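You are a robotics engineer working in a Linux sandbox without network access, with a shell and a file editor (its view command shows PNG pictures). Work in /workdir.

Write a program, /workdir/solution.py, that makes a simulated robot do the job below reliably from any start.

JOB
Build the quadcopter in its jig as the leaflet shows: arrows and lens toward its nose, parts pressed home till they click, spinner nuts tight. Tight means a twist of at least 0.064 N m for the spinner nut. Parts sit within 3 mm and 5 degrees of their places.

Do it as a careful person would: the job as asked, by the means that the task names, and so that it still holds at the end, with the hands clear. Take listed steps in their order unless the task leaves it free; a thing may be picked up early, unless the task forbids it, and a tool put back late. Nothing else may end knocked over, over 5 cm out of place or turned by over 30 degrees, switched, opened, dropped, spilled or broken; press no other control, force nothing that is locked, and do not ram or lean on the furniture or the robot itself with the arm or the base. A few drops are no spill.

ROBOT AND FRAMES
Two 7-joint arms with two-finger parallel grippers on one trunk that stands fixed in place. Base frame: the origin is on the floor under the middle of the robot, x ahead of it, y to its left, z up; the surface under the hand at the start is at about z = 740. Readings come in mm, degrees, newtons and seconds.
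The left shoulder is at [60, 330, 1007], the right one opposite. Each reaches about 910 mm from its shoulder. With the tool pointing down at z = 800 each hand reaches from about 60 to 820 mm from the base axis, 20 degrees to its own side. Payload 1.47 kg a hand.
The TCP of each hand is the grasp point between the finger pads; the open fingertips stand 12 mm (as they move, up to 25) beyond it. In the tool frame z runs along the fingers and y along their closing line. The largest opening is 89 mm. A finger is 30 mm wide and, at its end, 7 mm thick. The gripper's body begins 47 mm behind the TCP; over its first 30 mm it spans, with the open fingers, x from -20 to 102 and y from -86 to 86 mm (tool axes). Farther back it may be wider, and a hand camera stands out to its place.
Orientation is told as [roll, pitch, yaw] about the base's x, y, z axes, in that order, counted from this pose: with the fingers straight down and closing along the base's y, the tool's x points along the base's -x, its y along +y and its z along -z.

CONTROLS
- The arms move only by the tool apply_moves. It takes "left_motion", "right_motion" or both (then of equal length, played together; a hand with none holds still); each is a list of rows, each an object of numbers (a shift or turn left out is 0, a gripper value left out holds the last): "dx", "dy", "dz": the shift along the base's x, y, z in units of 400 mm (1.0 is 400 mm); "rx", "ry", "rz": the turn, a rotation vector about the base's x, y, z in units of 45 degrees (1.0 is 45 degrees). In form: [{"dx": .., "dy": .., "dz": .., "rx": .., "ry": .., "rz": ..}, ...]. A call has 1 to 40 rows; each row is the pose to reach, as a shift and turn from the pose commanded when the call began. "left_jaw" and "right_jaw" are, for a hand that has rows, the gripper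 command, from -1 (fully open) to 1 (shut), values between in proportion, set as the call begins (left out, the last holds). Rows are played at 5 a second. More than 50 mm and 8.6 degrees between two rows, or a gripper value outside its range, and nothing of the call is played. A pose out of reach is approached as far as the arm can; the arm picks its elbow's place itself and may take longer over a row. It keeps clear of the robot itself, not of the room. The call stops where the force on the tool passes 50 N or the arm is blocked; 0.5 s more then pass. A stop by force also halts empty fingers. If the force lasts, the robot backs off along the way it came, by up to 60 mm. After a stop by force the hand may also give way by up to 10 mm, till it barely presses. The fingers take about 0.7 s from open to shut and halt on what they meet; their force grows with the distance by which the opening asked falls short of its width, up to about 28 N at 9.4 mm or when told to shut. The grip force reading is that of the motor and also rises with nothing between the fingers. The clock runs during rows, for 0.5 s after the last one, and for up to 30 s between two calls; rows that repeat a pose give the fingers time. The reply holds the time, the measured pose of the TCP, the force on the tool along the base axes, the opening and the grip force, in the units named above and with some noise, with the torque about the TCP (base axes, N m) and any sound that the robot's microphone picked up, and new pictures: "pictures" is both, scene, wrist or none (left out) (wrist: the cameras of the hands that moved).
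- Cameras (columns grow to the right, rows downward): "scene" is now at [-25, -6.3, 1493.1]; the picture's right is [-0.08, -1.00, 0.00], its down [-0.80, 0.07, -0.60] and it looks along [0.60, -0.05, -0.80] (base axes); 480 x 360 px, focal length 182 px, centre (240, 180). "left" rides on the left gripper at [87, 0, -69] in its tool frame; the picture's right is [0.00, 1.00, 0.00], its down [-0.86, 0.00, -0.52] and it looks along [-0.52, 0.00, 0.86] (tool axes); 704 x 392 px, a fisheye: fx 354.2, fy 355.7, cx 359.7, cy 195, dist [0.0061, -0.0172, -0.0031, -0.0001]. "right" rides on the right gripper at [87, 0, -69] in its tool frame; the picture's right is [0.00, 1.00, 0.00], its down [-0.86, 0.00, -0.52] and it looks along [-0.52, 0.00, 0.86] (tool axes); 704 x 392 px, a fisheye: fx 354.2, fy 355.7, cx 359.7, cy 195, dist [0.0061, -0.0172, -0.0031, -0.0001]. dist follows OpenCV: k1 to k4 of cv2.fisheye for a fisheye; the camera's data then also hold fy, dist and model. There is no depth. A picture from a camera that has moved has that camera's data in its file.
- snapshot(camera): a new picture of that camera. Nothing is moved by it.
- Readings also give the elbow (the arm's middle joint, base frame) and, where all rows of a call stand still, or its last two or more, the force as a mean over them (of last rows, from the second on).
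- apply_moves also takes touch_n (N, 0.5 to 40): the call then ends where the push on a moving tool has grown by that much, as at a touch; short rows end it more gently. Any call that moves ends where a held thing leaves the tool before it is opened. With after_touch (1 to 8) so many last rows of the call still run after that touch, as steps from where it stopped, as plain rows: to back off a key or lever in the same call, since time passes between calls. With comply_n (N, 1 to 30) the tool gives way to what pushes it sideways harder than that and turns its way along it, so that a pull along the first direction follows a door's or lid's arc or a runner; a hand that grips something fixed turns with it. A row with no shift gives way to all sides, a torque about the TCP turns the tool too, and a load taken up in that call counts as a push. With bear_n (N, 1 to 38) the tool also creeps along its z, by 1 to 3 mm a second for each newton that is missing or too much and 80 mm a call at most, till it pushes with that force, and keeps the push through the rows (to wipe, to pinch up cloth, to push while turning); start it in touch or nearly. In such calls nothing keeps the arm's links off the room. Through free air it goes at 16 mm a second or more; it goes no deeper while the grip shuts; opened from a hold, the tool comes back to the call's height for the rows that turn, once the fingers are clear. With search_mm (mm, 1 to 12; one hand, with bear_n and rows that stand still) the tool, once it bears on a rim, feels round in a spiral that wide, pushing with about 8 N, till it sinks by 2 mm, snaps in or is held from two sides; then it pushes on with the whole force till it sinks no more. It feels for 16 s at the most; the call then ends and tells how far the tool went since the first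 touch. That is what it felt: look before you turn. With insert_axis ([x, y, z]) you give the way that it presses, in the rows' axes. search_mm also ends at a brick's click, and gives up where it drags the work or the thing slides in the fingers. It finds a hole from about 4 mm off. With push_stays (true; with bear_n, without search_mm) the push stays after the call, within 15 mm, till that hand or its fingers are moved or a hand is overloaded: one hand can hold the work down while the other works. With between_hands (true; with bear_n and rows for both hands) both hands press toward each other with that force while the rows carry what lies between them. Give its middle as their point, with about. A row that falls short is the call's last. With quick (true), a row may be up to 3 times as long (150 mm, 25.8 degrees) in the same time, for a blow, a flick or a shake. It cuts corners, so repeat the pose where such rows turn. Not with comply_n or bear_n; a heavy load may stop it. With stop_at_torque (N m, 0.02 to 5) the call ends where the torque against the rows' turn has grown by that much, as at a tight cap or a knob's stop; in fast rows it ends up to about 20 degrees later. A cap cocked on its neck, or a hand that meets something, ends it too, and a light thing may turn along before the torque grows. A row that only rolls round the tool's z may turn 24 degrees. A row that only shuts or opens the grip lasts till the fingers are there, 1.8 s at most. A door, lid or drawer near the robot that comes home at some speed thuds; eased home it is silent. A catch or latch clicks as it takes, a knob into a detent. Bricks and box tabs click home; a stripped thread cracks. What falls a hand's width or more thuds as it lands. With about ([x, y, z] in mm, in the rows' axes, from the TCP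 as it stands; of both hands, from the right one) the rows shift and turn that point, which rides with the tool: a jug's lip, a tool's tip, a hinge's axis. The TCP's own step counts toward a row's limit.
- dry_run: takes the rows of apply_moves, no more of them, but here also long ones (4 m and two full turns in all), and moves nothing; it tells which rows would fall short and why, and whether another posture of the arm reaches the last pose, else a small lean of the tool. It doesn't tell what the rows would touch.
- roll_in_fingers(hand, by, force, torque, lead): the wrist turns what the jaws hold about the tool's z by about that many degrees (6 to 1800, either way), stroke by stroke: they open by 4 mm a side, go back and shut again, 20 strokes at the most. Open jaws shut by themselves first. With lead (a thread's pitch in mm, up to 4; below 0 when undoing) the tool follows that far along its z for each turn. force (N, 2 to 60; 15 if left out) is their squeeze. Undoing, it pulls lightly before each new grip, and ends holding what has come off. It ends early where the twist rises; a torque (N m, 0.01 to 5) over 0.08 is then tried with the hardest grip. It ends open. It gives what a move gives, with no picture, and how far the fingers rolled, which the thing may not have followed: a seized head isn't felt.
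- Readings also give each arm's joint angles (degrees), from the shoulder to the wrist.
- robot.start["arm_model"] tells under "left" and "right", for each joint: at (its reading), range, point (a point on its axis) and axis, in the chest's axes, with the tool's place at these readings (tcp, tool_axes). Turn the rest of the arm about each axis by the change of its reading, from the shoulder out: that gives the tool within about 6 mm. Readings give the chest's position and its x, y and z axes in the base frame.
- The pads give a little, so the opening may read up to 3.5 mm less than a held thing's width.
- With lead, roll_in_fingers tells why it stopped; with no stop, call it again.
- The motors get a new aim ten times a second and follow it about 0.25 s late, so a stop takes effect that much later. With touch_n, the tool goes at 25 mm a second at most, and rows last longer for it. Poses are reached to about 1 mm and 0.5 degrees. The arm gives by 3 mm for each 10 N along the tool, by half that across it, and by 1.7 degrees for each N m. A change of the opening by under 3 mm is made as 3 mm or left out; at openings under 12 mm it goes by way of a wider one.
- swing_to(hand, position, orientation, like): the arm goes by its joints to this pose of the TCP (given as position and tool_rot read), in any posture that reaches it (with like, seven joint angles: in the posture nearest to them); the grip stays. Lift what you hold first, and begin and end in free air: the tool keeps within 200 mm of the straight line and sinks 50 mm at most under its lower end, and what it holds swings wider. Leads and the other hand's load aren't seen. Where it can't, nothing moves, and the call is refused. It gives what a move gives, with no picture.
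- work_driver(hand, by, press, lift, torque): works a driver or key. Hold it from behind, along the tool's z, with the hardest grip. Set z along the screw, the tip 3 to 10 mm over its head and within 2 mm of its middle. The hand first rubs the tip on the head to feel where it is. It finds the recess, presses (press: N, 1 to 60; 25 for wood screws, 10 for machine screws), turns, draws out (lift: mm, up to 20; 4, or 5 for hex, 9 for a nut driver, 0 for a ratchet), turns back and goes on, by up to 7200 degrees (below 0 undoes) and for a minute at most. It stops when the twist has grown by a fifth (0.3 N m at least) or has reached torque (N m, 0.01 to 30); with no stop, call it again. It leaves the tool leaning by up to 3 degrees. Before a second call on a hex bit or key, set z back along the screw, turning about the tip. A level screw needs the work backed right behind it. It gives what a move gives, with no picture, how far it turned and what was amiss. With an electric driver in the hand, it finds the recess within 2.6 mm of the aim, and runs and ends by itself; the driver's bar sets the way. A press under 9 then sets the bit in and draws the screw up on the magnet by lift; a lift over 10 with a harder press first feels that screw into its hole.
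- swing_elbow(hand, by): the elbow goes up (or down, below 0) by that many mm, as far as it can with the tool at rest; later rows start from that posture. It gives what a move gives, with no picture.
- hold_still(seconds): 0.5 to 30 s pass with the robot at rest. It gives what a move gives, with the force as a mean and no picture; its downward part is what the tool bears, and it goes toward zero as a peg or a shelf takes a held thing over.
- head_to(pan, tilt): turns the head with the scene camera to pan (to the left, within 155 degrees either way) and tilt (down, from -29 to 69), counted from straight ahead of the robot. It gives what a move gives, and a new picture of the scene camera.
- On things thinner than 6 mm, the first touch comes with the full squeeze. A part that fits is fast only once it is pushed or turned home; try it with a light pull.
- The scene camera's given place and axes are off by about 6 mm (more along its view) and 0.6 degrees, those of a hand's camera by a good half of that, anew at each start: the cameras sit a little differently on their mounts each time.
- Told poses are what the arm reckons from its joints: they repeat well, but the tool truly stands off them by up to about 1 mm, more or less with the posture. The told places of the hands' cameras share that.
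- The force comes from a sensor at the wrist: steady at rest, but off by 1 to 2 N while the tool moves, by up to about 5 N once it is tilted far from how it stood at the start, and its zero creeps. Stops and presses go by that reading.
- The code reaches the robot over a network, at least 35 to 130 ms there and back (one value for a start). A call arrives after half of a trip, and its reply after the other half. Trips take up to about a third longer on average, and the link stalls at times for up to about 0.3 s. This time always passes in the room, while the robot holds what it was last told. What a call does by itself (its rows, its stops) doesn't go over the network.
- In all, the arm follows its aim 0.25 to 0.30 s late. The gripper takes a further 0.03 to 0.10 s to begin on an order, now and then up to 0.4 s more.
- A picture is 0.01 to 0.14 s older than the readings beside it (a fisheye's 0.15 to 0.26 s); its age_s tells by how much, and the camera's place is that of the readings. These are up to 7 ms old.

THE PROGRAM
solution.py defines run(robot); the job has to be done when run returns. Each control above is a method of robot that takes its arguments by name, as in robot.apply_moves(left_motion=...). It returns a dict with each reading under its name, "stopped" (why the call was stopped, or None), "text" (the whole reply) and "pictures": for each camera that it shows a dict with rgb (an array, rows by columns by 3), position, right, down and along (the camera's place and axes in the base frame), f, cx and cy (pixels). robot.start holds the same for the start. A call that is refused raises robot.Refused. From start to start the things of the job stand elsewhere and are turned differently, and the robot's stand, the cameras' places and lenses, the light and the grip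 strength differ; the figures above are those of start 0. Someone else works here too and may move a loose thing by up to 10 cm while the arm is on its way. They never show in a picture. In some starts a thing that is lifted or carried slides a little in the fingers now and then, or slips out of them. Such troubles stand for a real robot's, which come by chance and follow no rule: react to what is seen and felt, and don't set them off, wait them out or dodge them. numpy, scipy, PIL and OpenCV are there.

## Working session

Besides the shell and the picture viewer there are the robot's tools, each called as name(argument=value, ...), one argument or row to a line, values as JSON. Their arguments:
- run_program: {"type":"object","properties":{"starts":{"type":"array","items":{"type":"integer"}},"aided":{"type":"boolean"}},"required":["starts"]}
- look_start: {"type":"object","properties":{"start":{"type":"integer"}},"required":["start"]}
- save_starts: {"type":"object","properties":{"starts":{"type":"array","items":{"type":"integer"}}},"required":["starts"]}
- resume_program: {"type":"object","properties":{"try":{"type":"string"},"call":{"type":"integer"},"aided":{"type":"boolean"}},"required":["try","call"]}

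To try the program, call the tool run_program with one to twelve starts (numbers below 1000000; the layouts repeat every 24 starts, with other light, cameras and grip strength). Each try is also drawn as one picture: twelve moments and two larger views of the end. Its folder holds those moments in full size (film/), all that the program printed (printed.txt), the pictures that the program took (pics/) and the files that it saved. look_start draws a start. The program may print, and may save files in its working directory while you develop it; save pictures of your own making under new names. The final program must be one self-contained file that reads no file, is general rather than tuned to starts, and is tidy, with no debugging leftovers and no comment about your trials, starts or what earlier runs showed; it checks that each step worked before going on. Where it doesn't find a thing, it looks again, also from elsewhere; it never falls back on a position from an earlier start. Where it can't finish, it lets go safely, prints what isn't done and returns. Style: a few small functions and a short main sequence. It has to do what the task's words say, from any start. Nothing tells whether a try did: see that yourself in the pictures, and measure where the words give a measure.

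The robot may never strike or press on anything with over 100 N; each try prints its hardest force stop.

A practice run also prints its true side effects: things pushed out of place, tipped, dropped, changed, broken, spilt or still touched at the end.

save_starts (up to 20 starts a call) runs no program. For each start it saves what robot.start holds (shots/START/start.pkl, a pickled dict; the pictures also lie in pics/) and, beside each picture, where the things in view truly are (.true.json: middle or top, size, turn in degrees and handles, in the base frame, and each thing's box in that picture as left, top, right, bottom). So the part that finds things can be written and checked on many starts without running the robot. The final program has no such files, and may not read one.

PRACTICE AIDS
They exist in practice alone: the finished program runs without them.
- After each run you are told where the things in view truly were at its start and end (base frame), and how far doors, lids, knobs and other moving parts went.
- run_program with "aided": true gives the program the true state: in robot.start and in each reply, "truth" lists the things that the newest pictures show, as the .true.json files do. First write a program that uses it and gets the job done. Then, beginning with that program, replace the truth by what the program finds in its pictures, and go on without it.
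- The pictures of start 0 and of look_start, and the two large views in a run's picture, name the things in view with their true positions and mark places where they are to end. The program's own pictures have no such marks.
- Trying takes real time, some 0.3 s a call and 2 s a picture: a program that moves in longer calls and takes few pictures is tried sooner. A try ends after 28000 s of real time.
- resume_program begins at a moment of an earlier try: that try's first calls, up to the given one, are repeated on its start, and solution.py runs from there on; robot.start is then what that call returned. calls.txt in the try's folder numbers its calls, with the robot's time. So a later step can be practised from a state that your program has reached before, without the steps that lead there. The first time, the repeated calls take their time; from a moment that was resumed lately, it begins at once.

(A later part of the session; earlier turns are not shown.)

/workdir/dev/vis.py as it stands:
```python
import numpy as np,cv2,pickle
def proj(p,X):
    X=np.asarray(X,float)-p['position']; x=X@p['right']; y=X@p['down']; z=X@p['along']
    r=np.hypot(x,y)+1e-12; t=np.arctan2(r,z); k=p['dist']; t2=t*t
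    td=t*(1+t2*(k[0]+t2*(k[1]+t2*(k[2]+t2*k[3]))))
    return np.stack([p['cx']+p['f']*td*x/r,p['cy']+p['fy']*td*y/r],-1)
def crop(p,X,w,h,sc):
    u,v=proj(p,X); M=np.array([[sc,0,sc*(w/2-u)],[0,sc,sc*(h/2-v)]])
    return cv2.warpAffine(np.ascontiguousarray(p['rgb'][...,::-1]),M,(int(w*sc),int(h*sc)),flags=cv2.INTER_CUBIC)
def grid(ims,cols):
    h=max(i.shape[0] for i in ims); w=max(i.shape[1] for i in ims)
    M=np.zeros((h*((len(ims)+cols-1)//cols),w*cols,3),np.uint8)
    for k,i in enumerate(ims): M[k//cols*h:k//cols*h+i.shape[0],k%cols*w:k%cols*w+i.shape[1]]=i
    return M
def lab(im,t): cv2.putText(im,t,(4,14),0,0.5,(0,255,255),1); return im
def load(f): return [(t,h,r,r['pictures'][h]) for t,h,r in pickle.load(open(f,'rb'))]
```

```bash
cd /workdir; cat src/50_bench.py src/60_plan.py
```

```text
# ---------------------------------------------------------------- finding things on the table

PITCH = 3.0
GROUND = np.dstack(np.meshgrid(np.arange(270, 1000, PITCH), np.arange(-660, 600, PITCH), [TABLE], indexing="ij"))


class Thing:
    """Something whose shape and pose are known."""

    def __init__(self, shape, pose, kind=None):
        self.shape, self.pose, self.kind = shape, pose, kind
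        self.views, self.seat, self.tumbled, self.lost = [], None, False, False

    @property
    def middle(self):
        return carry(self.pose, self.shape.middle)

    @property
    def core(self):
        return carry(self.pose, self.shape.solids[0].middle)

    @property
    def points(self):
        return carry(self.pose, self.shape.surface)


def patches(views, colour, height, size):
    """The points at this height where the views show a patch of this colour and size, the clearest first."""
    points, total, weight = GROUND + height * UP, 0, 1e-3
    for view in views:
        pixels = view.pixels(LEVEL, points)
        trust = view.sample(view.clear, pixels) * (300 / view.range_to(points)) ** 4
        total, weight = total + trust * view.sample(view.maps[COLOURS.index(colour)], pixels) / 255, weight + trust
    contrast = blur(total / weight, size / PITCH) - blur(total / weight, 2.2 * size / PITCH)
    peaks = (contrast == ndimage.maximum_filter(contrast, int(2 * size / PITCH) + 5)) & (contrast > 0.2 * contrast.max())
    return points[peaks][np.argsort(-contrast[peaks])]


def lying_about(shape, point, rests, twins=ONE_WAY):
    """Poses in which a shape may rest with its first body at this point, at all headings."""
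    poses = []
    for tilt, height in rests:
        x, y, _ = point - carry(tilt, shape.solids[0].middle)
        pose = shift(x, y, TABLE + height - carry(tilt, shape.corners)[:, 2].min()) @ tilt
        circle = 360 / len(twins) if abs(tilt[2, 2]) > 0.9 else 360
        poses += [nudge(pose, shape.solids[0].middle, (0, 0, 0, 0, 0, a))
                  for a in np.arange(0, circle, np.clip(500 / shape.radius, 6, 15))]
    return poses


def find_frame(views):
    """The likeliest place of the frame, as (likeness, pose)."""
    return ranked([best_fit(nearest(views, point, 2), FRAME, lying_about(FRAME, point, [(UPRIGHT, 23)]), 24)
                   for point in patches(views, "grey", 28, 28)[:3]] + [(0, None)])[0]


def find_rack(views, frame):
    """The likeliest place of the propellers' rack, which lies along the frame, as (likeness, pose)."""
    about = [shift(*point - frame[:3, 3]) @ frame for point in patches(views, "wood", 0, 35)[:2]]
    trials = [shift(x) @ turn(z=a) for x in range(-120, 121, 30) for a in (-5, 0, 5)]
    return ranked([best_fit(nearest(views, pose[:3, 3], 4), RACK, [pose @ trial for trial in trials], 16)
                   for pose in about] + [(0, None)])[0]


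def calibrate(views, frames):
    """Corrects how each camera sits on its hand, so that all views agree on the frame; returns the frame's pose."""
    hands = list(frames)
    views = [view for view in views if view.shows(frames[view.hand], FRAME.corners).mean() > 0.5]
    starts = [best_fit([view], FRAME, [frames[view.hand]], 12, ANYHOW)[1] for view in views]

    def place(values):
        for hand, mount in zip(hands, values[6:].reshape(-1, 6)):
            hand.mount = shift(*mount[:3]) @ turn(*mount[3:])
        return nudge(frames[hands[0]], FRAME.middle, values)

    spread = [10, 10, 0.3, 0.05, 0.05, 3] + [5, 5, 5, 0.5, 0.5, 0.5] * len(hands)
    return place(adjust(views, FRAME, place, spread, (3, 2, 1.5, 1, 1, 1), starts))


def skyline(views):
    """The top of whatever stands on each spot of the table: the height from which bare table shows past it."""
    tops, bare = GROUND[::2, ::2].reshape(-1, 3).copy(), [view.bare() for view in views]
    rising = np.sum([view.shows(LEVEL, tops) for view in views], 0) > 0
    for _ in range(28):
        above = tops[rising] + 5 * UP
        rising[rising] = ~np.any([view.sample(mask, view.pixels(LEVEL, above)) for view, mask in zip(views, bare)], 0)
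        tops[rising] += 10 * UP
    return tops[tops[:, 2] > TABLE]


def gap(points, others):
    """For each point, how far it is from the nearest of the others, seen from above."""
    return cKDTree(others[:, :2]).query(points[..., :2])[0] if len(others) else np.full(points.shape[:-1], 1e3)


def resting_fit(views, kind, point, tumbled, reach):
    """The pose of a part that lies about this point, as (likeness, pose)."""
    rests = kind.supplied + [(tilt, height) for tilt in [kind.supplied[0][0], *kind.tumbled] for height in (0, 6, 10) if tumbled]
    poses = lying_about(kind.shape, point, rests, kind.twins)
    return best_fit(nearest(views, point), kind.shape, poses, reach, ANYHOW if kind.supplied is ON_RACK else ON_TABLE)


def openness(views, point, radius):
    """The share of bare table round about this point."""
    ring = point + rod(radius, -12, -12)
    seen = [view.sample(view.plain, view.pixels(LEVEL, ring))[view.shows(LEVEL, ring)] for view in nearest(views, point)]
    return np.concatenate(seen + [[0]]).mean()


def candidates(views, kind, tumbled):
    """The places where a part of this kind may lie, as (likeness, pose), the likeliest first."""
    body = kind.shape.solids[0]
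    spots = patches(views, body.colour, 12, np.clip(0.55 * body.radius, 6, 20))
    if body.colour not in HUES:
        spots = [spot for spot in spots[:120] if openness(views, spot, kind.shape.radius + 14) > 0.62]
    reach = np.clip(kind.shape.radius / 2, 7, 20)
    return ranked(resting_fit(views, kind, spot, tumbled, reach) for spot in spots[:6 if body.colour in HUES else 12])


# ---------------------------------------------------------------- planning

CORNER = np.array([-100, -800])
LEAST_PLAY, USUAL_PLAY = 5, 10
SWING = np.array([50, 35, 35, 45, 60, 45, 150])
# Ways to bend a route, as changes of the joint angles: inward, upward, and by folding the arm. The smallest come first.
ARCHES = sorted((np.array([inward, -rise - 0.6 * fold, 0, fold, 0, 0, 0]) for inward, rise, fold
                 in product((0, 12, 25, -12), (0, 2, 4, 7, 10, 14, 19, 25, 32), (0, 12, 25, 45))), key=np.linalg.norm)


def lattice(spans, pitch):
    """Points all over the surface of a box."""
    points = np.array(list(product(*[np.linspace(a, b, int((b - a) / pitch) + 2) for a, b in spans])))
    return points[(np.isclose(points, points.min(0)) | np.isclose(points, points.max(0))).any(1)]


@cache
def gripper_points(opening, shut):
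    """Points on the fingers, and points on the rest of the gripper."""
    boxes = gripper_boxes(opening, shut)
    return np.vstack([lattice(spans, 6.5) for spans in boxes[:4]]), np.vstack([lattice(spans, 18) for spans in boxes[4:]])


class Terrain:
    """How high things stand over each spot of the table, taken with a narrow and with a wide margin round them."""

    def __init__(self, bodies, tops):
        heights = np.full((1300, 1600), TABLE, np.float32)
        heights[self.cells(tops)] = tops[:, 2]
        heights = cv2.dilate(heights, np.ones((7, 7), np.uint8))
        drawn = np.zeros_like(heights)
        for corners in sorted(bodies, key=lambda corners: corners[:, 2].max()):
            cv2.fillConvexPoly(drawn, cv2.convexHull(np.column_stack(self.cells(corners)[::-1])), corners[:, 2].max())
        heights = np.maximum(heights, drawn)
        self.narrow, self.wide = cv2.dilate(heights, disc(5)), cv2.dilate(heights, np.ones((19, 19), np.uint8))

    @staticmethod
    def cells(points):
        return tuple(np.clip(points[..., k] - CORNER[k] + 0.5, 0, end).astype(np.int32) for k, end in enumerate((1299, 1599)))

    def headroom(self, heights, poses, points):
        """For each pose, how far the points that ride with it stay above everything."""
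        placed = points @ poses[:, :3, :3].transpose(0, 2, 1) + poses[:, None, :3, 3]
        return (placed[..., 2] - heights[self.cells(placed)]).min(1, initial=np.inf)

    def cost(self, side, poses, width):
        """How awkward it is to grip or let go something this wide at each tool pose; infinite where it can't be done."""
        costs = strain(side, poses)
        (tight, body), (fingers, _) = (gripper_points(width + play, width + 3) for play in (LEAST_PLAY, USUAL_PLAY))
        for heights, points, least, price in ((self.wide, body, 6, np.inf), (self.narrow, tight, 0.45, np.inf),
                                              (self.narrow, fingers, 0.45, 0.5), (self.wide, fingers, 0.45, 0.4)):
            open_still = np.flatnonzero(np.isfinite(costs))
            costs[open_still[self.headroom(heights, poses[open_still], points) < least]] += price
        return costs

    def opening(self, pose, width):
        """How wide to open the fingers at this pose, round something this wide."""
        fingers = gripper_points(width + USUAL_PLAY, width + 3)[0]
        return width + (USUAL_PLAY if self.headroom(self.narrow, pose[None], fingers)[0] > 0 else LEAST_PLAY)


Grips = namedtuple("Grips", "tools widths tips costs central")


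@cache
def grips(name):
    """The ways to hold a kind of part: tool poses in its axes, the corners of the fingertips, and how poor each is."""
    kind, rows = KINDS[name], []
    tilts = sorted({*range(-180, 180, 10), *range(-25, 26, 10)})
    for rank, (axis, corners) in enumerate(kind.pinches):
        width, middle = np.ptp(corners[:, "xyz".index(axis)]), corners.mean(0)
        face = lattice(zip(corners.min(0), corners.max(0)), 4)
        closing = {"y": LEVEL, "x": turn(z=90), "z": turn(x=90)}[axis]
        for tilt, side in product(tilts, ONE_WAY if kind.twins is ROUND else TWO_WAYS):
            toward = shift(*middle) @ closing @ side @ turn(y=tilt) @ DOWN
            x, _, z = carry(inverse(toward), face).T
            for across, depth in product((0, -5, 5, -8, 8, -11, 11), (-4, -2, 0, 1, 2, 3, 4, 5, 7, 9)):
                within = np.clip(np.minimum(15 - abs(x - across), depth - z), 0, 4) / 4
                if within.max() > 0.7 and within.mean() > 0.15:
                    tips = toward @ shift(across, 0, depth)
                    rows.append((tips @ shift(z=-fingertips(width)), width, carry(tips, box(30.6, width + LEAST_PLAY + 14, 0)),
                                 0.3 * rank + 2 * (1 - within.mean()) ** 2 + (across / 14) ** 2, abs(middle[0]) < 10))
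    return Grips(*map(np.array, zip(*rows)))


def leaning_costs(pose, choice, most):
    """For each of the grips on a part at this pose, the cost of its lean; infinite if too steep or too low."""
    leans = lean(pose @ choice.tools)
    return np.where((carry(pose, choice.tips)[..., 2].min(1) > TABLE + 0.45) & (leans < most + 1), (leans / most) ** 2, np.inf)


Move = namedtuple("Move", "cost hand start grip width end")


def plan_move(hand, terrain, part, ends, most_leans, extra=0.0, central=False):
    """The best way for a hand to take a part to one of these poses, which all have the same tilt; or None."""
    tools, widths, _, costs, _ = choice = grips(part.kind.name)
    starts = np.array([part.pose @ twin for twin in part.kind.twins])
    costs = costs + np.where(choice.central >= central, leaning_costs(ends[0], choice, most_leans[1]), np.inf)
    costs = costs + [leaning_costs(start, choice, most_leans[0]) for start in starts]
    which, grip = np.nonzero(np.isfinite(costs))
    costs = costs[which, grip] + strain(hand.side, starts[which] @ tools[grip])
    order = np.argsort(costs)[:np.isfinite(costs).sum()]
    tried, moves = set(), []
    for batch in np.array_split(order, len(order) // 250 + 1):
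        for width in set(widths[grip[batch]]):
            some = batch[widths[grip[batch]] == width]
            costs[some] += terrain.cost(hand.side, starts[which[some]] @ tools[grip[some]], width)
        for k in batch[np.argsort(costs[batch])]:
            if np.isfinite(costs[k]) and grip[k] not in tried and len(moves) < 12:
                tried.add(grip[k])
                there = terrain.cost(hand.side, ends @ tools[grip[k]], widths[grip[k]]) + extra
                if np.isfinite(there.min()):
                    moves.append(Move(costs[k] + there.min(), hand, starts[which[k]], tools[grip[k]], widths[grip[k]],
                                      ends[there.argmin()]))
        if moves or len(tried) > 400:
            break
    return cheapest(moves)


def cheapest(moves):
    return min(filter(None, moves), key=lambda move: move.cost, default=None)


def backed_off(side, terrain, pose, points):
    """The nearest pose above or behind this one where the arm is at ease and well clear of everything."""
    poses = np.array([shift(*far * unit(UP - back * pose[:3, 2])) @ pose for far in range(0, 220, 12) for back in (0, 1, 9)])
    room = terrain.headroom(terrain.wide, poses, points)
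    return poses[np.argmax(np.minimum(room, 24) - 100 * np.isinf(strain(side, poses)))]


def plan_route(hand, terrain, goal, load):
    """A way to the goal that is clear of everything: where to back off to, and the joint angles to pass from there."""
    side, points = hand.side, np.vstack([*gripper_points(10 * np.ceil(hand.opening / 10), 0), load])
    ends = np.array([backed_off(side, terrain, pose, points) for pose in (hand.aim, goal)])
    (a, b), enough = joint_angles(side, ends)[0], min(16, terrain.headroom(terrain.wide, ends, points).min() - 3)
    routes = []
    for arch in ARCHES:
        corners = [a, *[a + (b - a) * share + arch for share in (0.1, 0.9) if arch.any()], b]
        stops = np.vstack([a, *[np.linspace(p, q, int(abs((q - p) / SWING).max()) + 2)[1:] for p, q in pairwise(corners)]])
        poses = np.array([tool_pose(side, angles) for p, q in pairwise(stops) for angles in np.linspace(p, q, 12)])
        routes.append((terrain.headroom(terrain.wide, poses, points).min(), stops[1:]))
        if routes[-1][0] > enough:
            break
    room, stops = ranked(routes)[0]
    if room < min(5, enough) or np.isinf(strain(side, ends[1])):
        raise Setback(f"no clear way was found for the {side} hand")
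    return ends[0], stops


def follow(hand, goal, start, stops):
    """Takes a route. Its long run goes by the joints, which keeps the elbow up."""
    if distance(hand.aim, start) > 1:
        hand.move(start)
    for angles in stops:
        hand.swing(tool_pose(hand.side, angles), angles)
    if distance(hand.aim, goal) > 0.3 or twist(hand.aim, goal) > 0.2:
        hand.move(goal)


def viewpoints(hand, point, ranges=(215, 270), rolls=(0, 35, -35, 70, -70, 110, -110)):
    """Tool poses from which the hand's camera looks straight at a point, the better ones first."""
    poses = [(facing(hand.side, point, tilt, roll), span) for span, roll, tilt in product(ranges, rolls, (20, 31, 10, 42, 55))]
    return np.array([shift(*point - carry(pose @ hand.lens, span * UP)) @ pose for pose, span in poses])


def stances(hand, point, depth):
    """Nearly upright tool poses whose axis runs through a point this far beyond the TCP."""
    return np.array([facing(hand.side, point, tilt, roll) @ shift(z=-depth)
                     for tilt, roll in product((0, 2, 4, 6, 9, 12), range(-150, 151, 15))])
```

```bash
cd /workdir; cat src/70_work.py src/80_build.py
```

```text
# ---------------------------------------------------------------- the bench

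SURE = 0.4
SURVEYS = [((480, 330), (770, 330), (770, 70), (480, 70)), ((400, 200), (620, 300), (700, 180), (620, 20))]


class Bench:
    """The two hands, and what is known of the table."""

    def __init__(self, robot):
        self.hands = [Hand(robot, side) for side in SHOULDERS]
        self.frame = self.rack = None
        self.parts, self.views, self.clutter = [], [], np.zeros((0, 3))
        self.bounds = box((0, 1000), 900, 0)

    @property
    def fixtures(self):
        return [self.frame, Thing(JIG, self.frame.pose), self.rack]

    def others(self, part):
        return [other for other in self.parts if other is not part and not other.lost]

    def place_frame(self, pose):
        self.frame = Thing(FRAME, pose)
        for part in self.parts:
            if part.seat is not None:
                part.pose = pose @ part.seat

    def terrain(self, hand, but=None, more=()):
        """What is in a hand's way: the things on the table, the other hand at home, and all beyond the kit's area."""
        bodies = [carry(thing.pose, solid.corners) for thing in (*self.fixtures, *self.others(but), *more)
                  for solid in thing.shape.solids]
        (_, right, _), (back, left, _) = self.bounds.min(0), self.bounds.max(0)
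        idle = next(other.home for other in self.hands if other is not hand)
        bodies += [box((back, 2000), 2000, 4000), box(4000, (left, 1000), 4000), box(4000, (-1000, right), 4000),
                   box((-400, 110), 190, 2000) + idle[:3, 3]]
        return Terrain(bodies, self.clutter)

    def travel(self, hand, goal, part=None, hold=None):
        """Takes a hand to the goal, with the part that it holds, once the other hand is out of the way."""
        for other in self.hands:
            if other is not hand and distance(other.pose, other.home) > 30:
                follow(other, other.home, *plan_route(other, self.terrain(other), other.home, np.zeros((0, 3))))
        load = carry(hold, part.shape.surface[::4]) if part else np.zeros((0, 3))
        follow(hand, goal, *plan_route(hand, self.terrain(hand, part), goal, load))

    def nearest_first(self, point):
        return sorted(self.hands, key=lambda hand: np.linalg.norm(point - SHOULDERS[hand.side]))

    def gaze(self, point, hands=None, **choices):
        """A close view of a point, as a list that is empty if no hand can get one."""
        for hand in hands or self.nearest_first(point):
            poses, terrain = viewpoints(hand, point, **choices), self.terrain(hand)
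            room = terrain.headroom(terrain.wide, poses, np.vstack(gripper_points(FULL_OPENING, 0)))
            for pose in poses[(strain(hand.side, poses) < 0.7) & (room > 25)][:1]:
                self.travel(hand, pose)
                return [hand.look()]
        return []

    def survey(self, spots):
        """Views of the whole table from high above. Each hand starts and ends at home."""
        views = []
        for hand in self.hands:
            hand.grip(FULL_OPENING)
            pictures = []
            for x, y in spots:
                hand.swing(viewpoints(hand, np.array([x, y * np.sign(hand.home[1, 3]), TABLE]), [380], [0])[1])
                pictures.append(hand.picture())
            hand.swing(hand.home)
            colours = np.vstack([picture["rgb"][20:240:4, 100:600:4] for picture in pictures]) + 1.0
            hand.cast = np.median(colours / colours.mean(2, keepdims=True), (0, 1)).astype(np.float32)
            views += [View(hand, picture, hand.opening) for picture in pictures]
        return views

    def go_home(self):
        for hand in self.hands:
            if distance(hand.pose, hand.home) > 30:
                self.travel(hand, hand.home)

    def map_table(self, frames):
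        """Sets the cameras right on the frame, and maps the rack and whatever else stands about."""
        self.place_frame(calibrate(self.views, frames))
        self.views = [View(view.hand, view.picture, view.opening) for view in self.views]
        score, pose = find_rack([view.without(self.fixtures[:2]) for view in self.views], self.frame.pose)
        if score < SURE:
            raise Setback("the propellers' rack was not found")
        self.rack, self.clutter = Thing(RACK, pose), skyline(self.views)
        self.claim(*self.fixtures)

    def claim(self, *things):
        """Takes known things off the map of unknown ones."""
        self.clutter = self.clutter[gap(self.clutter, np.vstack([thing.points for thing in things])) > 13]

    def get_bearings(self):
        for hand in self.hands:
            hand.swing(raised(hand.home, 50))
        for spots in SURVEYS:
            self.views += self.survey(spots)
            fits = {hand: find_frame([view for view in self.views if view.hand is hand]) for hand in self.hands}
            if all(score > 0.3 for score, _ in fits.values()):
                break
        else:
            raise Setback("the frame was not found")
        self.map_table({hand: pose for hand, (_, pose) in fits.items()})
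        for hand, rolls in product(self.hands, ((-85, -60, -30), (85, 60, 30))):
            self.views += self.gaze(self.frame.middle, [hand], rolls=rolls)
        self.map_table(dict.fromkeys(self.hands, self.frame.pose))

    def seen_apart(self, views, part):
        """The views, blind to the other parts and to the fixtures that the part does not lie on."""
        fixtures = self.fixtures[:1 if part.tumbled else 2 if part.kind.supplied is ON_RACK else 3]
        return [view.without(fixtures + self.others(part)) for view in views]

    def search(self, part):
        """Looks for a part in the views at hand and checks the likeliest places from close by; tells if it is found."""
        kind = part.kind
        for score, pose in candidates(self.seen_apart(self.views, part), kind, part.tumbled)[:3]:
            point = carry(pose, kind.shape.solids[0].middle)
            if score > 0.7 * SURE:
                if all(view.range_to(point) > 255 for view in nearest(self.views, point, 1)):
                    self.views += self.gaze(point)
                views = nearest(self.views, point)
                score, pose = resting_fit(self.seen_apart(views, part), kind, point, part.tumbled, max(6, kind.shape.radius / 4))
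                if score > SURE:
                    part.pose, part.views = pose, views[:2]
                    self.claim(part)
                    return True
        return False

    def find(self, part):
        """Finds a part, looking again and from elsewhere if need be."""
        for spots in (None, *SURVEYS):
            if spots:
                self.go_home()
                self.views = self.survey(spots)
            if self.search(part):
                return
        raise Setback(f"the {part.kind.name} was not found")

    def take_stock(self):
        """Finds every part of the kit, those with a colour of their own first."""
        for name, _ in sorted(SEATS, key=lambda seat: KINDS[seat[0]].shape.solids[0].colour not in HUES):
            part = Thing(KINDS[name].shape, None, KINDS[name])
            self.find(part)
            self.parts.append(part)
        area = [thing.middle + box(200, 200, 0) for thing in self.parts]
        self.bounds, self.views = np.vstack([*area, self.frame.middle + box(500, 1140, 0)]), []

    def sight(self, part, view, reach):
        """Corrects the pose of a part by a new view of it. The way it is thought to lie gets the benefit of the doubt."""
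        views, shape, expected = self.seen_apart([view, *part.views], part), part.shape, part.pose
        spread = (3, 3, 1, 2, 2, 6) if part.kind.supplied is ON_RACK else ON_TABLE
        score, pose = best_fit(views[:1], shape, [expected], reach, spread)
        rival = resting_fit(views[:1], part.kind, part.core, part.tumbled, reach)
        score, pose = rival if rival[0] > score + 0.07 else (score, pose)
        part.lost = score < SURE
        if part.lost:
            raise Setback("it does not lie where it was expected")
        unmoved = distance(pose, expected) < 2 and twist(pose, expected) < 6
        part.pose, part.views = refine(views, shape, pose, spread) if unmoved else pose, [view]

    def recover(self, part):
        """Finds a part that is not where it was."""
        self.views = self.gaze(part.middle * (1, 1, 0) + TABLE * UP, ranges=(300, 250))
        self.find(part)
        self.views, part.lost = [], False

    def free_spots(self, part, hand, seat):
        """Bare spots of the table in front of the robot, handy for this hand and for the one nearest the seat."""
        spots = np.array(list(product(range(350, 560, 20), range(-340, 341, 20), [TABLE])))
        taken = np.vstack([self.clutter, *[thing.points for thing in self.fixtures + self.others(part)]])
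        room = gap(spots, taken) - part.shape.radius
        reach = [np.linalg.norm(spots - SHOULDERS[one.side], axis=1) for one in (hand, self.nearest_first(seat[:3, 3])[0])]
        costs = sum(((span - 500) / 130) ** 2 for span in reach) + (np.clip(70 - room, 0, None) / 35) ** 2
        costs += np.linalg.norm(spots - part.middle, axis=1) / 500 + (np.clip(430 - spots[:, 0], 0, None) / 90) ** 2
        chosen = []
        for k in np.argsort(costs):
            if room[k] > 25 and len(chosen) < 5 and all(np.linalg.norm(spots[k] - spots[j]) > 70 for j in chosen):
                chosen.append(k)
        return spots[chosen], costs[chosen]

    def plan_fitting(self, part, seat):
        """The best move that takes a part straight to its seat, or None."""
        ends = np.array([self.frame.pose @ seat @ twin for twin in part.kind.twins])
        leans = (50, 65 if part.kind.name == "antenna" else 20)
        return cheapest(plan_move(hand, self.terrain(hand, part), part, ends, leans, central=True) for hand in self.hands)

    def plan_staging(self, part, seat, more=()):
        """The best move that sets a part down at a free spot, as nearly upright as it can be got; or None."""
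        kind, seat = part.kind, self.frame.pose @ seat
        tilts = sorted([kind.supplied[0][0], *kind.tumbled], key=lambda tilt: -tilt[2, 2])
        choices = [(hand, self.terrain(hand, part, more), *self.free_spots(part, hand, seat)) for hand in self.hands]
        for way in ((tilts[0], 0), *kind.rocking, *[(tilt, 0) for tilt in tilts[1:]]):
            rest, moves = lying_about(kind.shape, np.zeros(3), [way])[0], []
            for hand, terrain, spots, costs in choices:
                ends = np.array([shift(x, y) @ turn(z=a) @ rest for x, y, _ in spots for a in range(0, 360, 20)])
                askew = [min(twist(end @ twin, seat) for twin in kind.twins[::len(kind.twins) // 4 or 1]) for end in ends]
                moves.append(plan_move(hand, terrain, part, ends, (65, 70), 0.5 * costs.repeat(18) + np.array(askew) / 180))
            if any(moves):
                return cheapest(moves)
        return None


# ---------------------------------------------------------------- building

PUSH, FIRM_PUSH = 22, 32
NUT_TORQUE, NUT_LEAD, NUT_WIDTH = 0.1, 0.8, 15.6
ATTEMPTS = 12


class Builder(Bench):
    """The steps of the work. Each raises a Setback where it fails, with the hand empty and clear."""

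    def pick(self, part, move):
        """Takes hold of a part, once a last look has shown it in its place; returns its pose in the tool's axes."""
        hand, grip, part.pose = move.hand, move.grip, move.start
        opening = self.terrain(hand, part).opening(part.pose @ grip, move.width)
        hand.grip(opening)
        self.travel(hand, part.pose @ grip @ shift(z=-STANDOFF))
        self.sight(part, hand.look(), 6)
        if distance(part.pose, move.start) > 4 or twist(part.pose, move.start) > 10:
            raise Setback("it has shifted")
        tool, part.lost = part.pose @ grip, True
        hand.settle(tool @ shift(z=-30))
        hand.feel(tool[:3, 3] - hand.pose[:3, 3], 5)
        if distance(hand.pose, tool) > 2.5 or not hand.close_on(move.width):
            hand.withdraw(opening)
            raise Setback("the fingers did not get hold of it")
        across, _, deeper = (inverse(tool) @ hand.pose)[:3, 3]
        part.lost, part.views = False, []
        return shift(-across, 0, -deeper) @ inverse(grip)

    def handle(self, part, move, finish):
        """Picks a part up and finishes the move with it. If that fails, the part is put back where it was."""
        hand, hold = move.hand, self.pick(part, move)
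        try:
            hand.move(raised(hand.aim, 25), pace=15)
            finish(part, move, hold)
        except Setback:
            if hand.holding:
                self.put_back(part, move, hold)
            elif hand.dropped:
                part.pose, part.lost, part.tumbled = hand.pose @ hold, True, True
            hand.load = None
            raise

    def put_back(self, part, move, hold):
        hand, part.lost, part.tumbled = move.hand, True, True
        try:
            hand.move(raised(hand.aim, 25), pace=15)
            self.set_down(part, move._replace(end=move.start), hold)
        except Setback:
            if hand.holding:
                hand.feel(-hand.pose[2, 3] * UP + TABLE * UP)
                hand.withdraw(move.width + USUAL_PLAY)
            part.pose = hand.pose @ hold

    def set_down(self, part, move, hold):
        """Sets a held part down, and looks how it has come to rest."""
        hand, tool = move.hand, move.end @ inverse(hold)
        self.travel(hand, raised(tool, 20), part, hold)
        hand.feel(tool[:3, 3] - hand.pose[:3, 3] - 0.5 * UP, 3)
        hand.withdraw(self.terrain(hand, part).opening(tool, move.width))
        part.pose, part.tumbled = move.end, True
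        if 0.7 < move.end[2, 2] < 0.99:
            part.pose = shift(*move.end[:2, 3], TABLE) @ turn(z=heading(move.end[:3, 0]))
        self.sight(part, hand.look(), 12)

    def frame_seen(self, view, *hiding):
        """The pose of the frame as this view has it, which takes in the small errors of the arm and the camera."""
        fitted = [part for part in self.parts if part.seat is not None]
        return refine([view.without([*fitted, *hiding])], FRAME, self.frame.pose, (1, 1, 0.2, 0.05, 0.05, 0.3))

    def in_hand(self, part, hand, view, hold):
        """How a held part sits in the fingers by this view: as it was gripped, or slid from there."""
        shape, pose, axes = part.shape, hand.pose @ hold, hand.pose
        firm = refine([view], shape, pose, (1.5, 0.7, 0.2, 0.3, 1, 0.5), axes)
        trials = [nudge(pose, shape.middle, (0, 0, z, 0, a, 0), axes) for z in (2, 4, 7, 10) for a in (-12, -6, 0, 6, 12)]
        slid = refine([view], shape, scan([view], shape, trials, 2.4, axes[:3, :2].T)[0][1], (1, 0.7, 2, 0.3, 4, 0.5), axes)
        score, pose = ranked([(likeness([view], shape, firm)[0] + 0.04, firm), (likeness([view], shape, slid)[0], slid)])[0]
        if score < 0.8 * SURE:
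            raise Setback("it is not in the fingers as it was gripped")
        return inverse(hand.pose) @ pose

    def fit(self, part, move, hold):
        """Brings a held part over its seat, lines it up by a picture, and presses it home."""
        hand, kind, seat = move.hand, part.kind, inverse(self.frame.pose) @ move.end
        self.travel(hand, raised(move.end, kind.entry + 12) @ inverse(hold), part, hold)
        view = hand.look()
        hold = self.in_hand(part, hand, view, hold)
        tool = self.frame_seen(view, Thing(part.shape, hand.pose @ hold)) @ seat @ inverse(hold)
        short = lambda: hand.pose[2, 3] - tool[2, 3] - (4 if kind.name == "nut" else 0)
        hand.settle(raised(tool, kind.entry + 3))
        hand.feel(-(kind.entry + 4) * UP)
        clicked = short() > 2.8 and hand.press(12, search_mm=4)
        if short() > 2.8:
            raise Setback("it did not go into its seat")
        if kind.name != "nut" and not clicked:
            clicked = hand.press(PUSH if kind.clicks else 10)
        hand.withdraw(self.terrain(hand, part).opening(tool, move.width))
        part.pose, part.seat = move.end, seat
        self.secure(part, hand, clicked)

    def secure(self, part, hand, clicked):
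        """Sees to it that a part which is in its seat is fast there."""
        try:
            offset = self.offset_seen(part, hand.look())
            if part.kind.name == "nut":
                self.tighten(part)
            elif not clicked and (part.kind.clicks or offset > 2):
                clicked = self.push_home(part)
                if not clicked and self.offset_seen(part, self.gaze(part.middle)[0]) > 2:
                    raise Setback("it does not sit home")
        except Setback:
            part.seat, part.lost, part.tumbled = None, True, True
            raise

    def offset_seen(self, part, view):
        """How far above its seat the view shows a part."""
        seat = self.frame_seen(view) @ part.seat
        score, pose = best_fit([view], part.shape, [raised(seat, z) for z in (0, 2, 4, 7)], 1.2, (0.4, 0.4, 3, 1, 1, 2))
        if score < 0.8 * SURE:
            raise Setback("it is not to be seen in its seat")
        return pose[2, 3] - seat[2, 3]

    def take_stance(self, part, point, depth, width, rolls=(0,)):
        """Brings a hand over a fitted part, along a line through this point; returns the hand and its pose at work."""
        choices = []
        for hand in self.hands:
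            poses, terrain = stances(hand, point, fingertips(width) - depth), self.terrain(hand, part)
            costs = np.mean([terrain.cost(hand.side, poses @ turn(z=roll), width) for roll in rolls], 0) + (lean(poses) / 4) ** 2
            choices.append((costs.min() + distance(hand.pose, part.pose) / 500, hand, poses[costs.argmin()]))
        cost, hand, tool = min(choices, key=lambda choice: choice[0])
        if not np.isfinite(cost):
            raise Setback("no hand can get at it")
        hand.grip(width and width + 8)
        self.travel(hand, tool @ shift(z=-STANDOFF))
        tool = self.frame_seen(hand.look()) @ inverse(self.frame.pose) @ tool
        hand.settle(tool @ shift(z=-18))
        return hand, tool

    def push_home(self, part):
        """Presses on a fitted part with the shut fingers; tells whether it clicked."""
        hand, _ = self.take_stance(part, carry(part.pose, part.shape.corners[:, 2].max() * UP), -3, 0)
        hand.feel(-35 * UP)
        clicked = hand.press(FIRM_PUSH)
        hand.withdraw()
        return clicked

    def tighten(self, nut):
        """Screws a nut down its shaft until the twist has risen to the torque."""
        hand, tool = self.take_stance(nut, carry(nut.pose, 10 * UP), 4, NUT_WIDTH, range(-90, 91, 30))
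        hand.settle(tool)
        tight = hand.screw(NUT_TORQUE, NUT_LEAD)
        hand.withdraw()
        if not tight:
            raise Setback("it did not come tight")

    def make_room(self, part):
        """Moves the nearest loose neighbour of a part out of the way."""
        for other in sorted(self.others(part), key=lambda other: gap(other.points, part.points).min()):
            move = other.seat is None and gap(other.points, part.points).min() < 45 and self.plan_staging(other, LEVEL)
            if move:
                return self.handle(other, move, self.set_down)
        part.lost = True
        raise Setback("no way to grip it was found")

    def persist(self, part, step):
        """Repeats a step with a part until the step tells that it is done."""
        for _ in range(ATTEMPTS):
            try:
                for lost in [other for other in self.parts if other.lost]:
                    self.recover(lost)
                if step():
                    return
            except Setback as setback:
                print(f"Trying the {part.kind.name} again: {setback}.")
        raise Setback(f"the {part.kind.name} could not be fitted")

    def install(self, part, seat):
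        """One move toward having the part in its seat; tells whether it is there."""
        if move := self.plan_fitting(part, seat):
            self.handle(part, move, self.fit)
        elif move := self.plan_staging(part, seat):
            self.handle(part, move, self.set_down)
        else:
            self.make_room(part)
        return part.seat is not None

    def fetch_early(self, part):
        """Moves a part to the front if the parts that are fitted before it would keep the hands from it."""
        last = max(k for k, (name, _) in enumerate(SEATS) if name == part.kind.name)
        earlier = [Thing(KINDS[name].shape, self.frame.pose @ seat) for name, seat in SEATS[:last]]
        if gap(part.middle, self.frame.points) < 110 and not self.plan_staging(part, LEVEL, earlier):
            if move := self.plan_staging(part, LEVEL):
                self.handle(part, move, self.set_down)
        return True

    def build(self, step):
        """Does one step of the leaflet. Parts that lie on top of others go first, each to the nearest free seat."""
        free = list(step)
        while free:
            pairs = [(part, k) for part in self.parts for k, (name, _) in enumerate(free)
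                     if part.seat is None and part.kind.name == name]
            part, k = min(pairs, key=lambda pair: distance(pair[0].pose, self.frame.pose @ free[pair[1]][1]) - 100 * pair[0].middle[2])
            seat = free.pop(k)[1]
            self.persist(part, lambda: self.install(part, seat))


def run(robot):
    builder = Builder(robot)
    try:
        builder.get_bearings()
        builder.take_stock()
        for part in builder.parts:
            builder.persist(part, lambda: builder.fetch_early(part))
        for step in LEAFLET:
            builder.build(step)
        builder.go_home()
    except Setback as setback:
        print(f"Stopped: {setback}.")
```

```bash
cd /workdir; cat dev/log.py dev/res.sh dev/env.py dev/build.sh dev/lg; ls dev runs | head -120; cat /tmp/a.py
```

```text
# ---- development logging (not part of the final program)
import pickle, time, traceback, builtins
np.set_printoptions(precision=1,suppress=True,linewidth=200)
_F=open('log.txt','w'); _S=dict(clock=0,calls=0,pics=0,t0=time.time(),truth=[],b=None); _V=[]
def log(*a): _F.write(f"[{_S['clock']:.0f}s c{_S['calls']}] "+' '.join(str(x) for x in a)+'\n'); _F.flush()
def print(*a): log('PRINT',*a,(d6(_S['goal'],_S['h'].pose),_S['h'].reply[_S['h'].side+'_joint angles']) if 'short' in a[0] else ''); builtins.print(f"c{_S['calls']}",*a)
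def m6(M): return np.r_[M[:3,3],turn_between(np.eye(4),M)].round(1)
def d6(a,b): return np.r_[b[:3,3]-a[:3,3],turn_between(a,b)].round(1)
def pdesc(p): return f"{p.kind.name}@{p.middle.round(1) if p.pose is not None else None} tilt{angle(p.pose[:3,2],UP) if p.pose is not None else 0:.0f}"
def tr(p,at=None):
    at=p.middle if at is None else at
    T=[t for t in _S['truth'] if p.kind.name in t['name']]
    if not T: return ''
    t=min(T,key=lambda t:np.linalg.norm(at-t['centre'])); return f"truth{np.array(t['centre'])} yaw{t['yaw']} tilt{t['tilt']}"
import functools
def wrap(cls,name,before=None,after=None):
    f=getattr(cls,name) if cls else globals()[name]
    @functools.wraps(f)
    def g(*a,**k):
        if before: before(*a,**k)
        r=f(*a,**k)
        if after: after(r,*a,**k)
        return r
    if cls: setattr(cls,name,g)
    else: globals()[name]=g
def _note(r,h,reply):
    _S['clock']=reply['clock']; _S['calls']+=1
    if reply.get('truth') and reply.get('pictures'): _S['truth']=reply['truth']
    if reply.get('pictures'): _S['pics']+=1
    if h.stopped and 'changed by as much' not in h.stopped: log('  STOP',h.side,h.stopped[:140],h.pose[:3,3],h.force,h.opening)
    if 'heard' in h.text: log('  heard',h.text.partition('heard')[2].split('\n')[0][:60])
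wrap(Hand,'note',after=_note)
def hs(h): return f"{h.pose[:3,3]} F{h.force} w{h.opening}"
wrap(Hand,'feel',after=lambda r,h,*a,**k:log('  feel',r,hs(h)))
wrap(Hand,'press',after=lambda r,h,*a,**k:log('  press',a,k,r,hs(h)))
def _play(r,h,*a,**k):
    if 'search_mm' in k: log('  search:',(h.stopped or '')[:300],[l for l in h.text.split('\n') if not l.startswith(('left','right','clock','chest','head','stopped'))],hs(h))
wrap(Hand,'play',after=_play)
wrap(Hand,'close_on',after=lambda r,h,w:log('  close',r,w,hs(h)))
wrap(Hand,'screw',before=lambda h,*a:log('  screw from',hs(h),'lean',lean(h.pose).round()),after=lambda r,h,*a:log('  screw',r,hs(h),h.moment,h.text.partition('fingers rolled')[2][:30].replace('\n',' ')))
wrap(Hand,'settle',before=lambda h,g:_S.update(goal=g,h=h))
def _look(v,h): _V.append((_S['calls'],h.side,v.picture,h.opening,h.pose,h.mount,h.cast,h.lens))
wrap(Hand,'look',after=_look)
def _st(b):
    pickle.dump(dict(frame=b.frame.pose,rack=b.rack.pose,clutter=b.clutter,bounds=b.bounds,hands=[(h.mount,h.cast,h.lens,h.load) for h in b.hands],parts=[(p.kind.name,p.pose,p.seat,p.tumbled,p.lost) for p in b.parts]),open(f"state_{_S['calls']-2}.pkl",'wb'))
wrap(Builder,'install',before=lambda b,p,s:(_st(b),log('INSTALL',pdesc(p),'seat',s[:3,3],'call',_S['calls']-2)))
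wrap(Builder,'handle',before=lambda b,p,m,f:log(' move',f.__name__,pdesc(p),m.hand.side,f'lean {lean(m.start@m.grip):.0f}>{lean(m.end@m.grip):.0f} w{m.width:.0f} cost{m.cost:.1f} end',m.end[:3,3],f'tilt{angle(m.end[:3,2],UP):.0f} tip',carry(m.grip,fingertips(m.width)*UP)))
wrap(Bench,'sight',before=lambda b,p,v,r:_S.update(p0=p.pose),after=lambda r,b,p,v,_:log('  sight',d6(_S['p0'],p.pose),f'{likeness([v],p.shape,p.pose)[0]:.2f}',pdesc(p),tr(p)))
(Builder,'set_down',lambda r,b,p,m,h:log('  set down',pdesc(p),'lost' if p.lost else f'{likeness(p.views,p.shape,p.pose)[0]:.2f}',tr(p)))
wrap(Builder,'in_hand',after=lambda r,b,p,h,v,hold:log('  in hand',d6(hold,r),f'{likeness([v],p.shape,h.pose@r)[0]:.2f}',carry(h.pose@r,p.shape.middle),tr(p,h.pose[:3,3])))
wrap(Builder,'frame_seen',after=lambda r,b,*a:log('  frame',d6(b.frame.pose,r)))
wrap(Builder,'offset_seen',after=lambda r,b,p,v:log(f'  offset {r:.1f} {likeness([v],p.shape,p.pose)[0]:.2f}',p.middle,tr(p)))
wrap(Hand,'withdraw',before=lambda h,*a:log('  withdraw; from aim',(h.pose[:3,3]-_S.get('goal',h.pose)[:3,3])))
wrap(Bench,'search',after=lambda r,b,p:log(' search',r,pdesc(p),f'{likeness(p.views,p.shape,p.pose)[0]:.2f}' if r else '',tr(p) if r else ''))
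wrap(Bench,'map_table',after=lambda r,b,f:log('frame',m6(b.frame.pose),'rack',m6(inverse(b.frame.pose)@b.rack.pose),[m6(h.mount) for h in b.hands]))
wrap(Builder,'push_home',before=lambda b,p:log(' push home'))
wrap(Builder,'__init__',after=lambda r,b,robot:_S.update(b=b))
def resume(robot,path):
    d=pickle.load(open(path,'rb')); b=Builder.__new__(Builder); b.hands=[]; _S['b']=b
    for side,(mount,cast,lens,load) in zip(SHOULDERS,d['hands']):
        h=Hand.__new__(Hand); h.robot,h.side,h.aim,h.mount,h.cast,h.lens,h.load=robot,side,LEVEL,mount,cast,lens,None
        h.note(robot.start); h.home=shift(*SHOULDERS[side])@shift(290)@OUTWARD; b.hands.append(h)
    b.frame,b.rack,b.clutter,b.bounds,b.parts,b.views=Thing(FRAME,d['frame']),Thing(RACK,d['rack']),d['clutter'],d['bounds'],[],[]
    for name,pose,seat,tumbled,lost in d['parts']:
        p=Thing(KINDS[name].shape,pose,KINDS[name]); p.seat,p.tumbled,p.lost=seat,tumbled,lost; b.parts.append(p)
    _S['calls']=int(path.split('_')[-1][:-4])+2
    return b
_run=run
def run(robot):
    try:
        if robot.start['clock']>5:
            b=resume(robot,RESUME)
            for step in LEAFLET:
                b.build([(n,s) for n,s in step if not any(p.seat is not None and p.kind.name==n and distance(p.seat,s)<1 for p in b.parts)])
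            b.go_home()
        else: _run(robot)
    except Exception:
        log(traceback.format_exc()); builtins.print(traceback.format_exc()[-120:])
    log('END real',round(time.time()-_S['t0']),'cpu',round(time.process_time()),'pics',_S['pics'])
    pickle.dump([(c,s,{k:v for k,v in p.items() if k!='rgb'},*r) for c,s,p,*r in _V],open('views.pkl','wb'))
VERBOSE=False
class Spy:
    def __init__(s,r): s.r=r; s.Refused=r.Refused; s.start=r.start
    def __getattr__(s,n):
        f=getattr(s.r,n)
        def g(**k):
            side=k.get('hand') or ('left' if 'left_motion' in k else 'right')
            try: r=f(**k)
            except s.Refused as e: log('  REFUSED',n,str(e)[:200],np.round(k.get('position',0)),np.round(k.get('like',0))); raise
            q=np.array(r[side+'_joint angles'])
            if VERBOSE or (n=='swing_to' and abs(q-k['like']).max()>25): log('   ',n,len(k.get(side+'_motion',[])),np.round(r[side+'_position']),q.round(),np.round(k.get('like',0)),np.round(r[side+'_elbow']))
            return r
        return g
_run2=run
def run(robot): _run2(Spy(robot))
#!/bin/bash
# res.sh run call [python line] : builds a solution that resumes from that state
cd /workdir; python - "$1" "$2" "$3" <<'P' > /tmp/res.py
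import sys,base64
d=open(f'runs/{sys.argv[1]}/state_{sys.argv[2]}.pkl','rb').read()
print("import base64\nRESUME='state_%s.pkl'\nopen(RESUME,'wb').write(base64.b64decode(%r))"%(sys.argv[2],base64.b64encode(d)))
print(sys.argv[3])
P
dev/build.sh dev/log.py /tmp/res.py
import sys,glob,time,pickle,json,os; sys.path.insert(0,'/workdir/dev')
os.environ['OPENBLAS_NUM_THREADS']='1'
for f in sorted(glob.glob('/workdir/src/*.py')): exec(compile(open(f).read(),f,'exec'))
cv2.setNumThreads(1)
from vis import grid,lab,load
from data import pics,picture
np.set_printoptions(precision=2,suppress=True,linewidth=200,legacy='1.25')
class FakeHand:
    def __init__(s,side,mount=None): s.side=side; s.mount=np.eye(4) if mount is None else mount; s.lens=shift(86.7,0,-68.8)@turn(y=-31.14)@turn(z=90); s.cast=None; s.opening=89
def castof(P):
    A=np.array([p['rgb'][20:240:4,100:600:4] for p in P]).reshape(-1,3).astype('f')+1; return np.median(A/A.mean(1,keepdims=True),0)
def m6(M): return np.r_[M[:3,3],turn_between(np.eye(4),M)]
def draw(v,items,centre=None,w=120,h=120,sc=2,text=''):
    u,vv=v.pixels(np.eye(4),np.array(centre,float)) if centre is not None else (352,196)
    if centre is None: w,h=704,392
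    M=np.array([[sc,0,sc*(w/2-u)],[0,sc,sc*(h/2-vv)]])
    im=cv2.warpAffine(np.ascontiguousarray(v.picture['rgb'][...,::-1]),M,(int(w*sc),int(h*sc)),flags=cv2.INTER_CUBIC)
    im=np.clip(im.astype('f')*max(1,210/max(30,np.percentile(im,99))),0,255).astype('u1')
    for sh,pose in items:
        for q in v.outline(sh,pose)[1]@M[:,:2].T+M[:,2]: cv2.circle(im,(int(q[0]*16),int(q[1]*16)),10,(255,255,0),-1,cv2.LINE_AA,4)
    return lab(im,text)
def truths(n): return json.load(open(f'/workdir/shots/{n%24}/pics/000_scene.true.json'))['things']
def runviews(run):
    """call -> function giving the View"""
    F={tuple(np.round(json.load(open(f))['position'],1)):f[:-5]+'.png' for f in sorted(glob.glob(f'/workdir/runs/{run}/pics/*.json')) if 'true' not in f}
    K=np.array(list(F)); names=list(F.values()); out={}
    for c,s,meta,op,pose,mount,cast,lens in pickle.load(open(f'/workdir/runs/{run}/views.pkl','rb')):
        def make(s=s,meta=meta,op=op,pose=pose,mount=mount,cast=cast,lens=lens):
            h=FakeHand(s,mount); h.cast,h.lens,h.pose,h.opening=cast,lens,pose,op
            return View(h,dict(meta,rgb=picture(names[np.linalg.norm(K-meta['position'],axis=1).argmin()])['rgb']),op)
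        out[c]=make
    return out
def state(run,call):
    c=max(k for k in [int(f.split('_')[-1][:-4]) for f in glob.glob(f'/workdir/runs/{run}/state_*')] if k<=call)
    d=pickle.load(open(f'/workdir/runs/{run}/state_{c}.pkl','rb')); b=Builder.__new__(Builder); b.hands=[]
    for side,(mount,cast,lens,load) in zip(SHOULDERS,d['hands']):
        h=FakeHand(side,mount); h.cast,h.lens=cast,lens; h.aim=h.pose=h.home=shift(*SHOULDERS[side])@shift(290)@OUTWARD; b.hands.append(h)
    b.frame,b.rack,b.clutter,b.bounds,b.parts,b.views=Thing(FRAME,d['frame']),Thing(RACK,d['rack']),d['clutter'],d['bounds'],[],[]
    for name,pose,seat,tumbled,lost in d['parts']:
        p=Thing(KINDS[name].shape,pose,KINDS[name]); p.seat,p.tumbled,p.lost=seat,tumbled,lost; b.parts.append(p)
    return b
#!/bin/bash
# build.sh [extra files...] : concatenates src and the given dev files into solution.py
cd /workdir; cat src/*.py "$@" > solution.py; python -c "import ast;ast.parse(open('solution.py').read())"; wc -l solution.py
#!/bin/bash
# lg run from_call to_call
awk -v a=$2 -v b=$3 '{c=$2; gsub(/[^0-9]/,"",c)} /^\[/ && c+0>=a && c+0<=b' /workdir/runs/$1/log.txt | sed 's/^\[[0-9]*s //; s/  */ /g; s/\[ /[/g; s/\. / /g; s/\.\]/]/g; s/-0\([] ]\)/0\1/g' | cut -c1-${4:-200}
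dev:
ba.py
build.sh
cal1.pkl
cal_0.pkl
cal_1.pkl
cal_10.pkl
cal_11.pkl
cal_1b.pkl
cal_2.pkl
cal_3.pkl
cal_4.pkl
cal_5.pkl
cal_6.pkl
cal_7.pkl
cal_8.pkl
cal_9.pkl
data.py
env.py
last.sh
lg
lib0.py
lib1.py
log.py
m1.py
m2.py
m3.py
m4.py
meas.py
mont.py
res.sh
summ.py
t1.py
t2.py
t3.py
t4.py
t5.py
t6.py
t7.py
t8.py
t9.py
u1.py
u2.py
u3.py
u4.py
u5.py
u6.py
vis.py
world_0.pkl
world_1.pkl
world_10.pkl
world_11.pkl
world_2.pkl
world_3.pkl
world_4.pkl
world_5.pkl
world_6.pkl
world_7.pkl
world_8.pkl
world_9.pkl
x1.py
x2.py
x3.py
x4.py
x_survey.py
xlib.py

runs:
002_start1
004_start1
005_start1
006_start1
007_start1
008_start1
009_start0
009_start1
009_start2
009_start3
010_start1
011_start1
012_start1
013_start1
014_start1
015_start1
016_start0
016_start1
016_start10
016_start11
016_start2
016_start3
016_start4
016_start5
016_start6
016_start7
016_start8
016_start9
017_start1
018_start1
019_start1
020_start1
021_start1
022_start1
exec(open('/workdir/dev/env.py').read())
V=runviews('022_start1'); print([c for c in V if 590<c<610 or c<495]); ims=[]; k=KINDS['nut']
c=[c for c in V if 590<c<605][0]; v=V[c](); ims.append(draw(v,[],carry(v.hand.pose,[0,0,22]),w=330,h=220,sc=1.2,text=str(c)))
v=V[491](); ims.append(draw(v,[(PUCK,shift(706.7,-29.9,798.5))],(706.7,-29.9,806),w=132,h=88,sc=3,text='491'))
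c=[c for c in V if c<=476][-1]; v=V[c](); ims.append(draw(v,[(PUCK,shift(706.7,-29.9,798.5))],(706.7,-29.9,806),w=132,h=88,sc=3,text=str(c)))
for c,at in ((771,(491,-187,748)),(787,(453,-180,750)),(791,(453,-180,750))):
    v=V[c](); at=np.array(at,float); R=[best_fit([v],k.shape,lying_about(k.shape,at,[(t,0)],k.twins),6) for t in (UPRIGHT,LYING)]
    ims.append(draw(v,[(k.shape,R[c==771][1])],at,w=99,h=66,sc=4,text=' '.join(f'{s:.2f}' for s,_ in R)))
cv2.imwrite('v/a.png',grid(ims,3))
```

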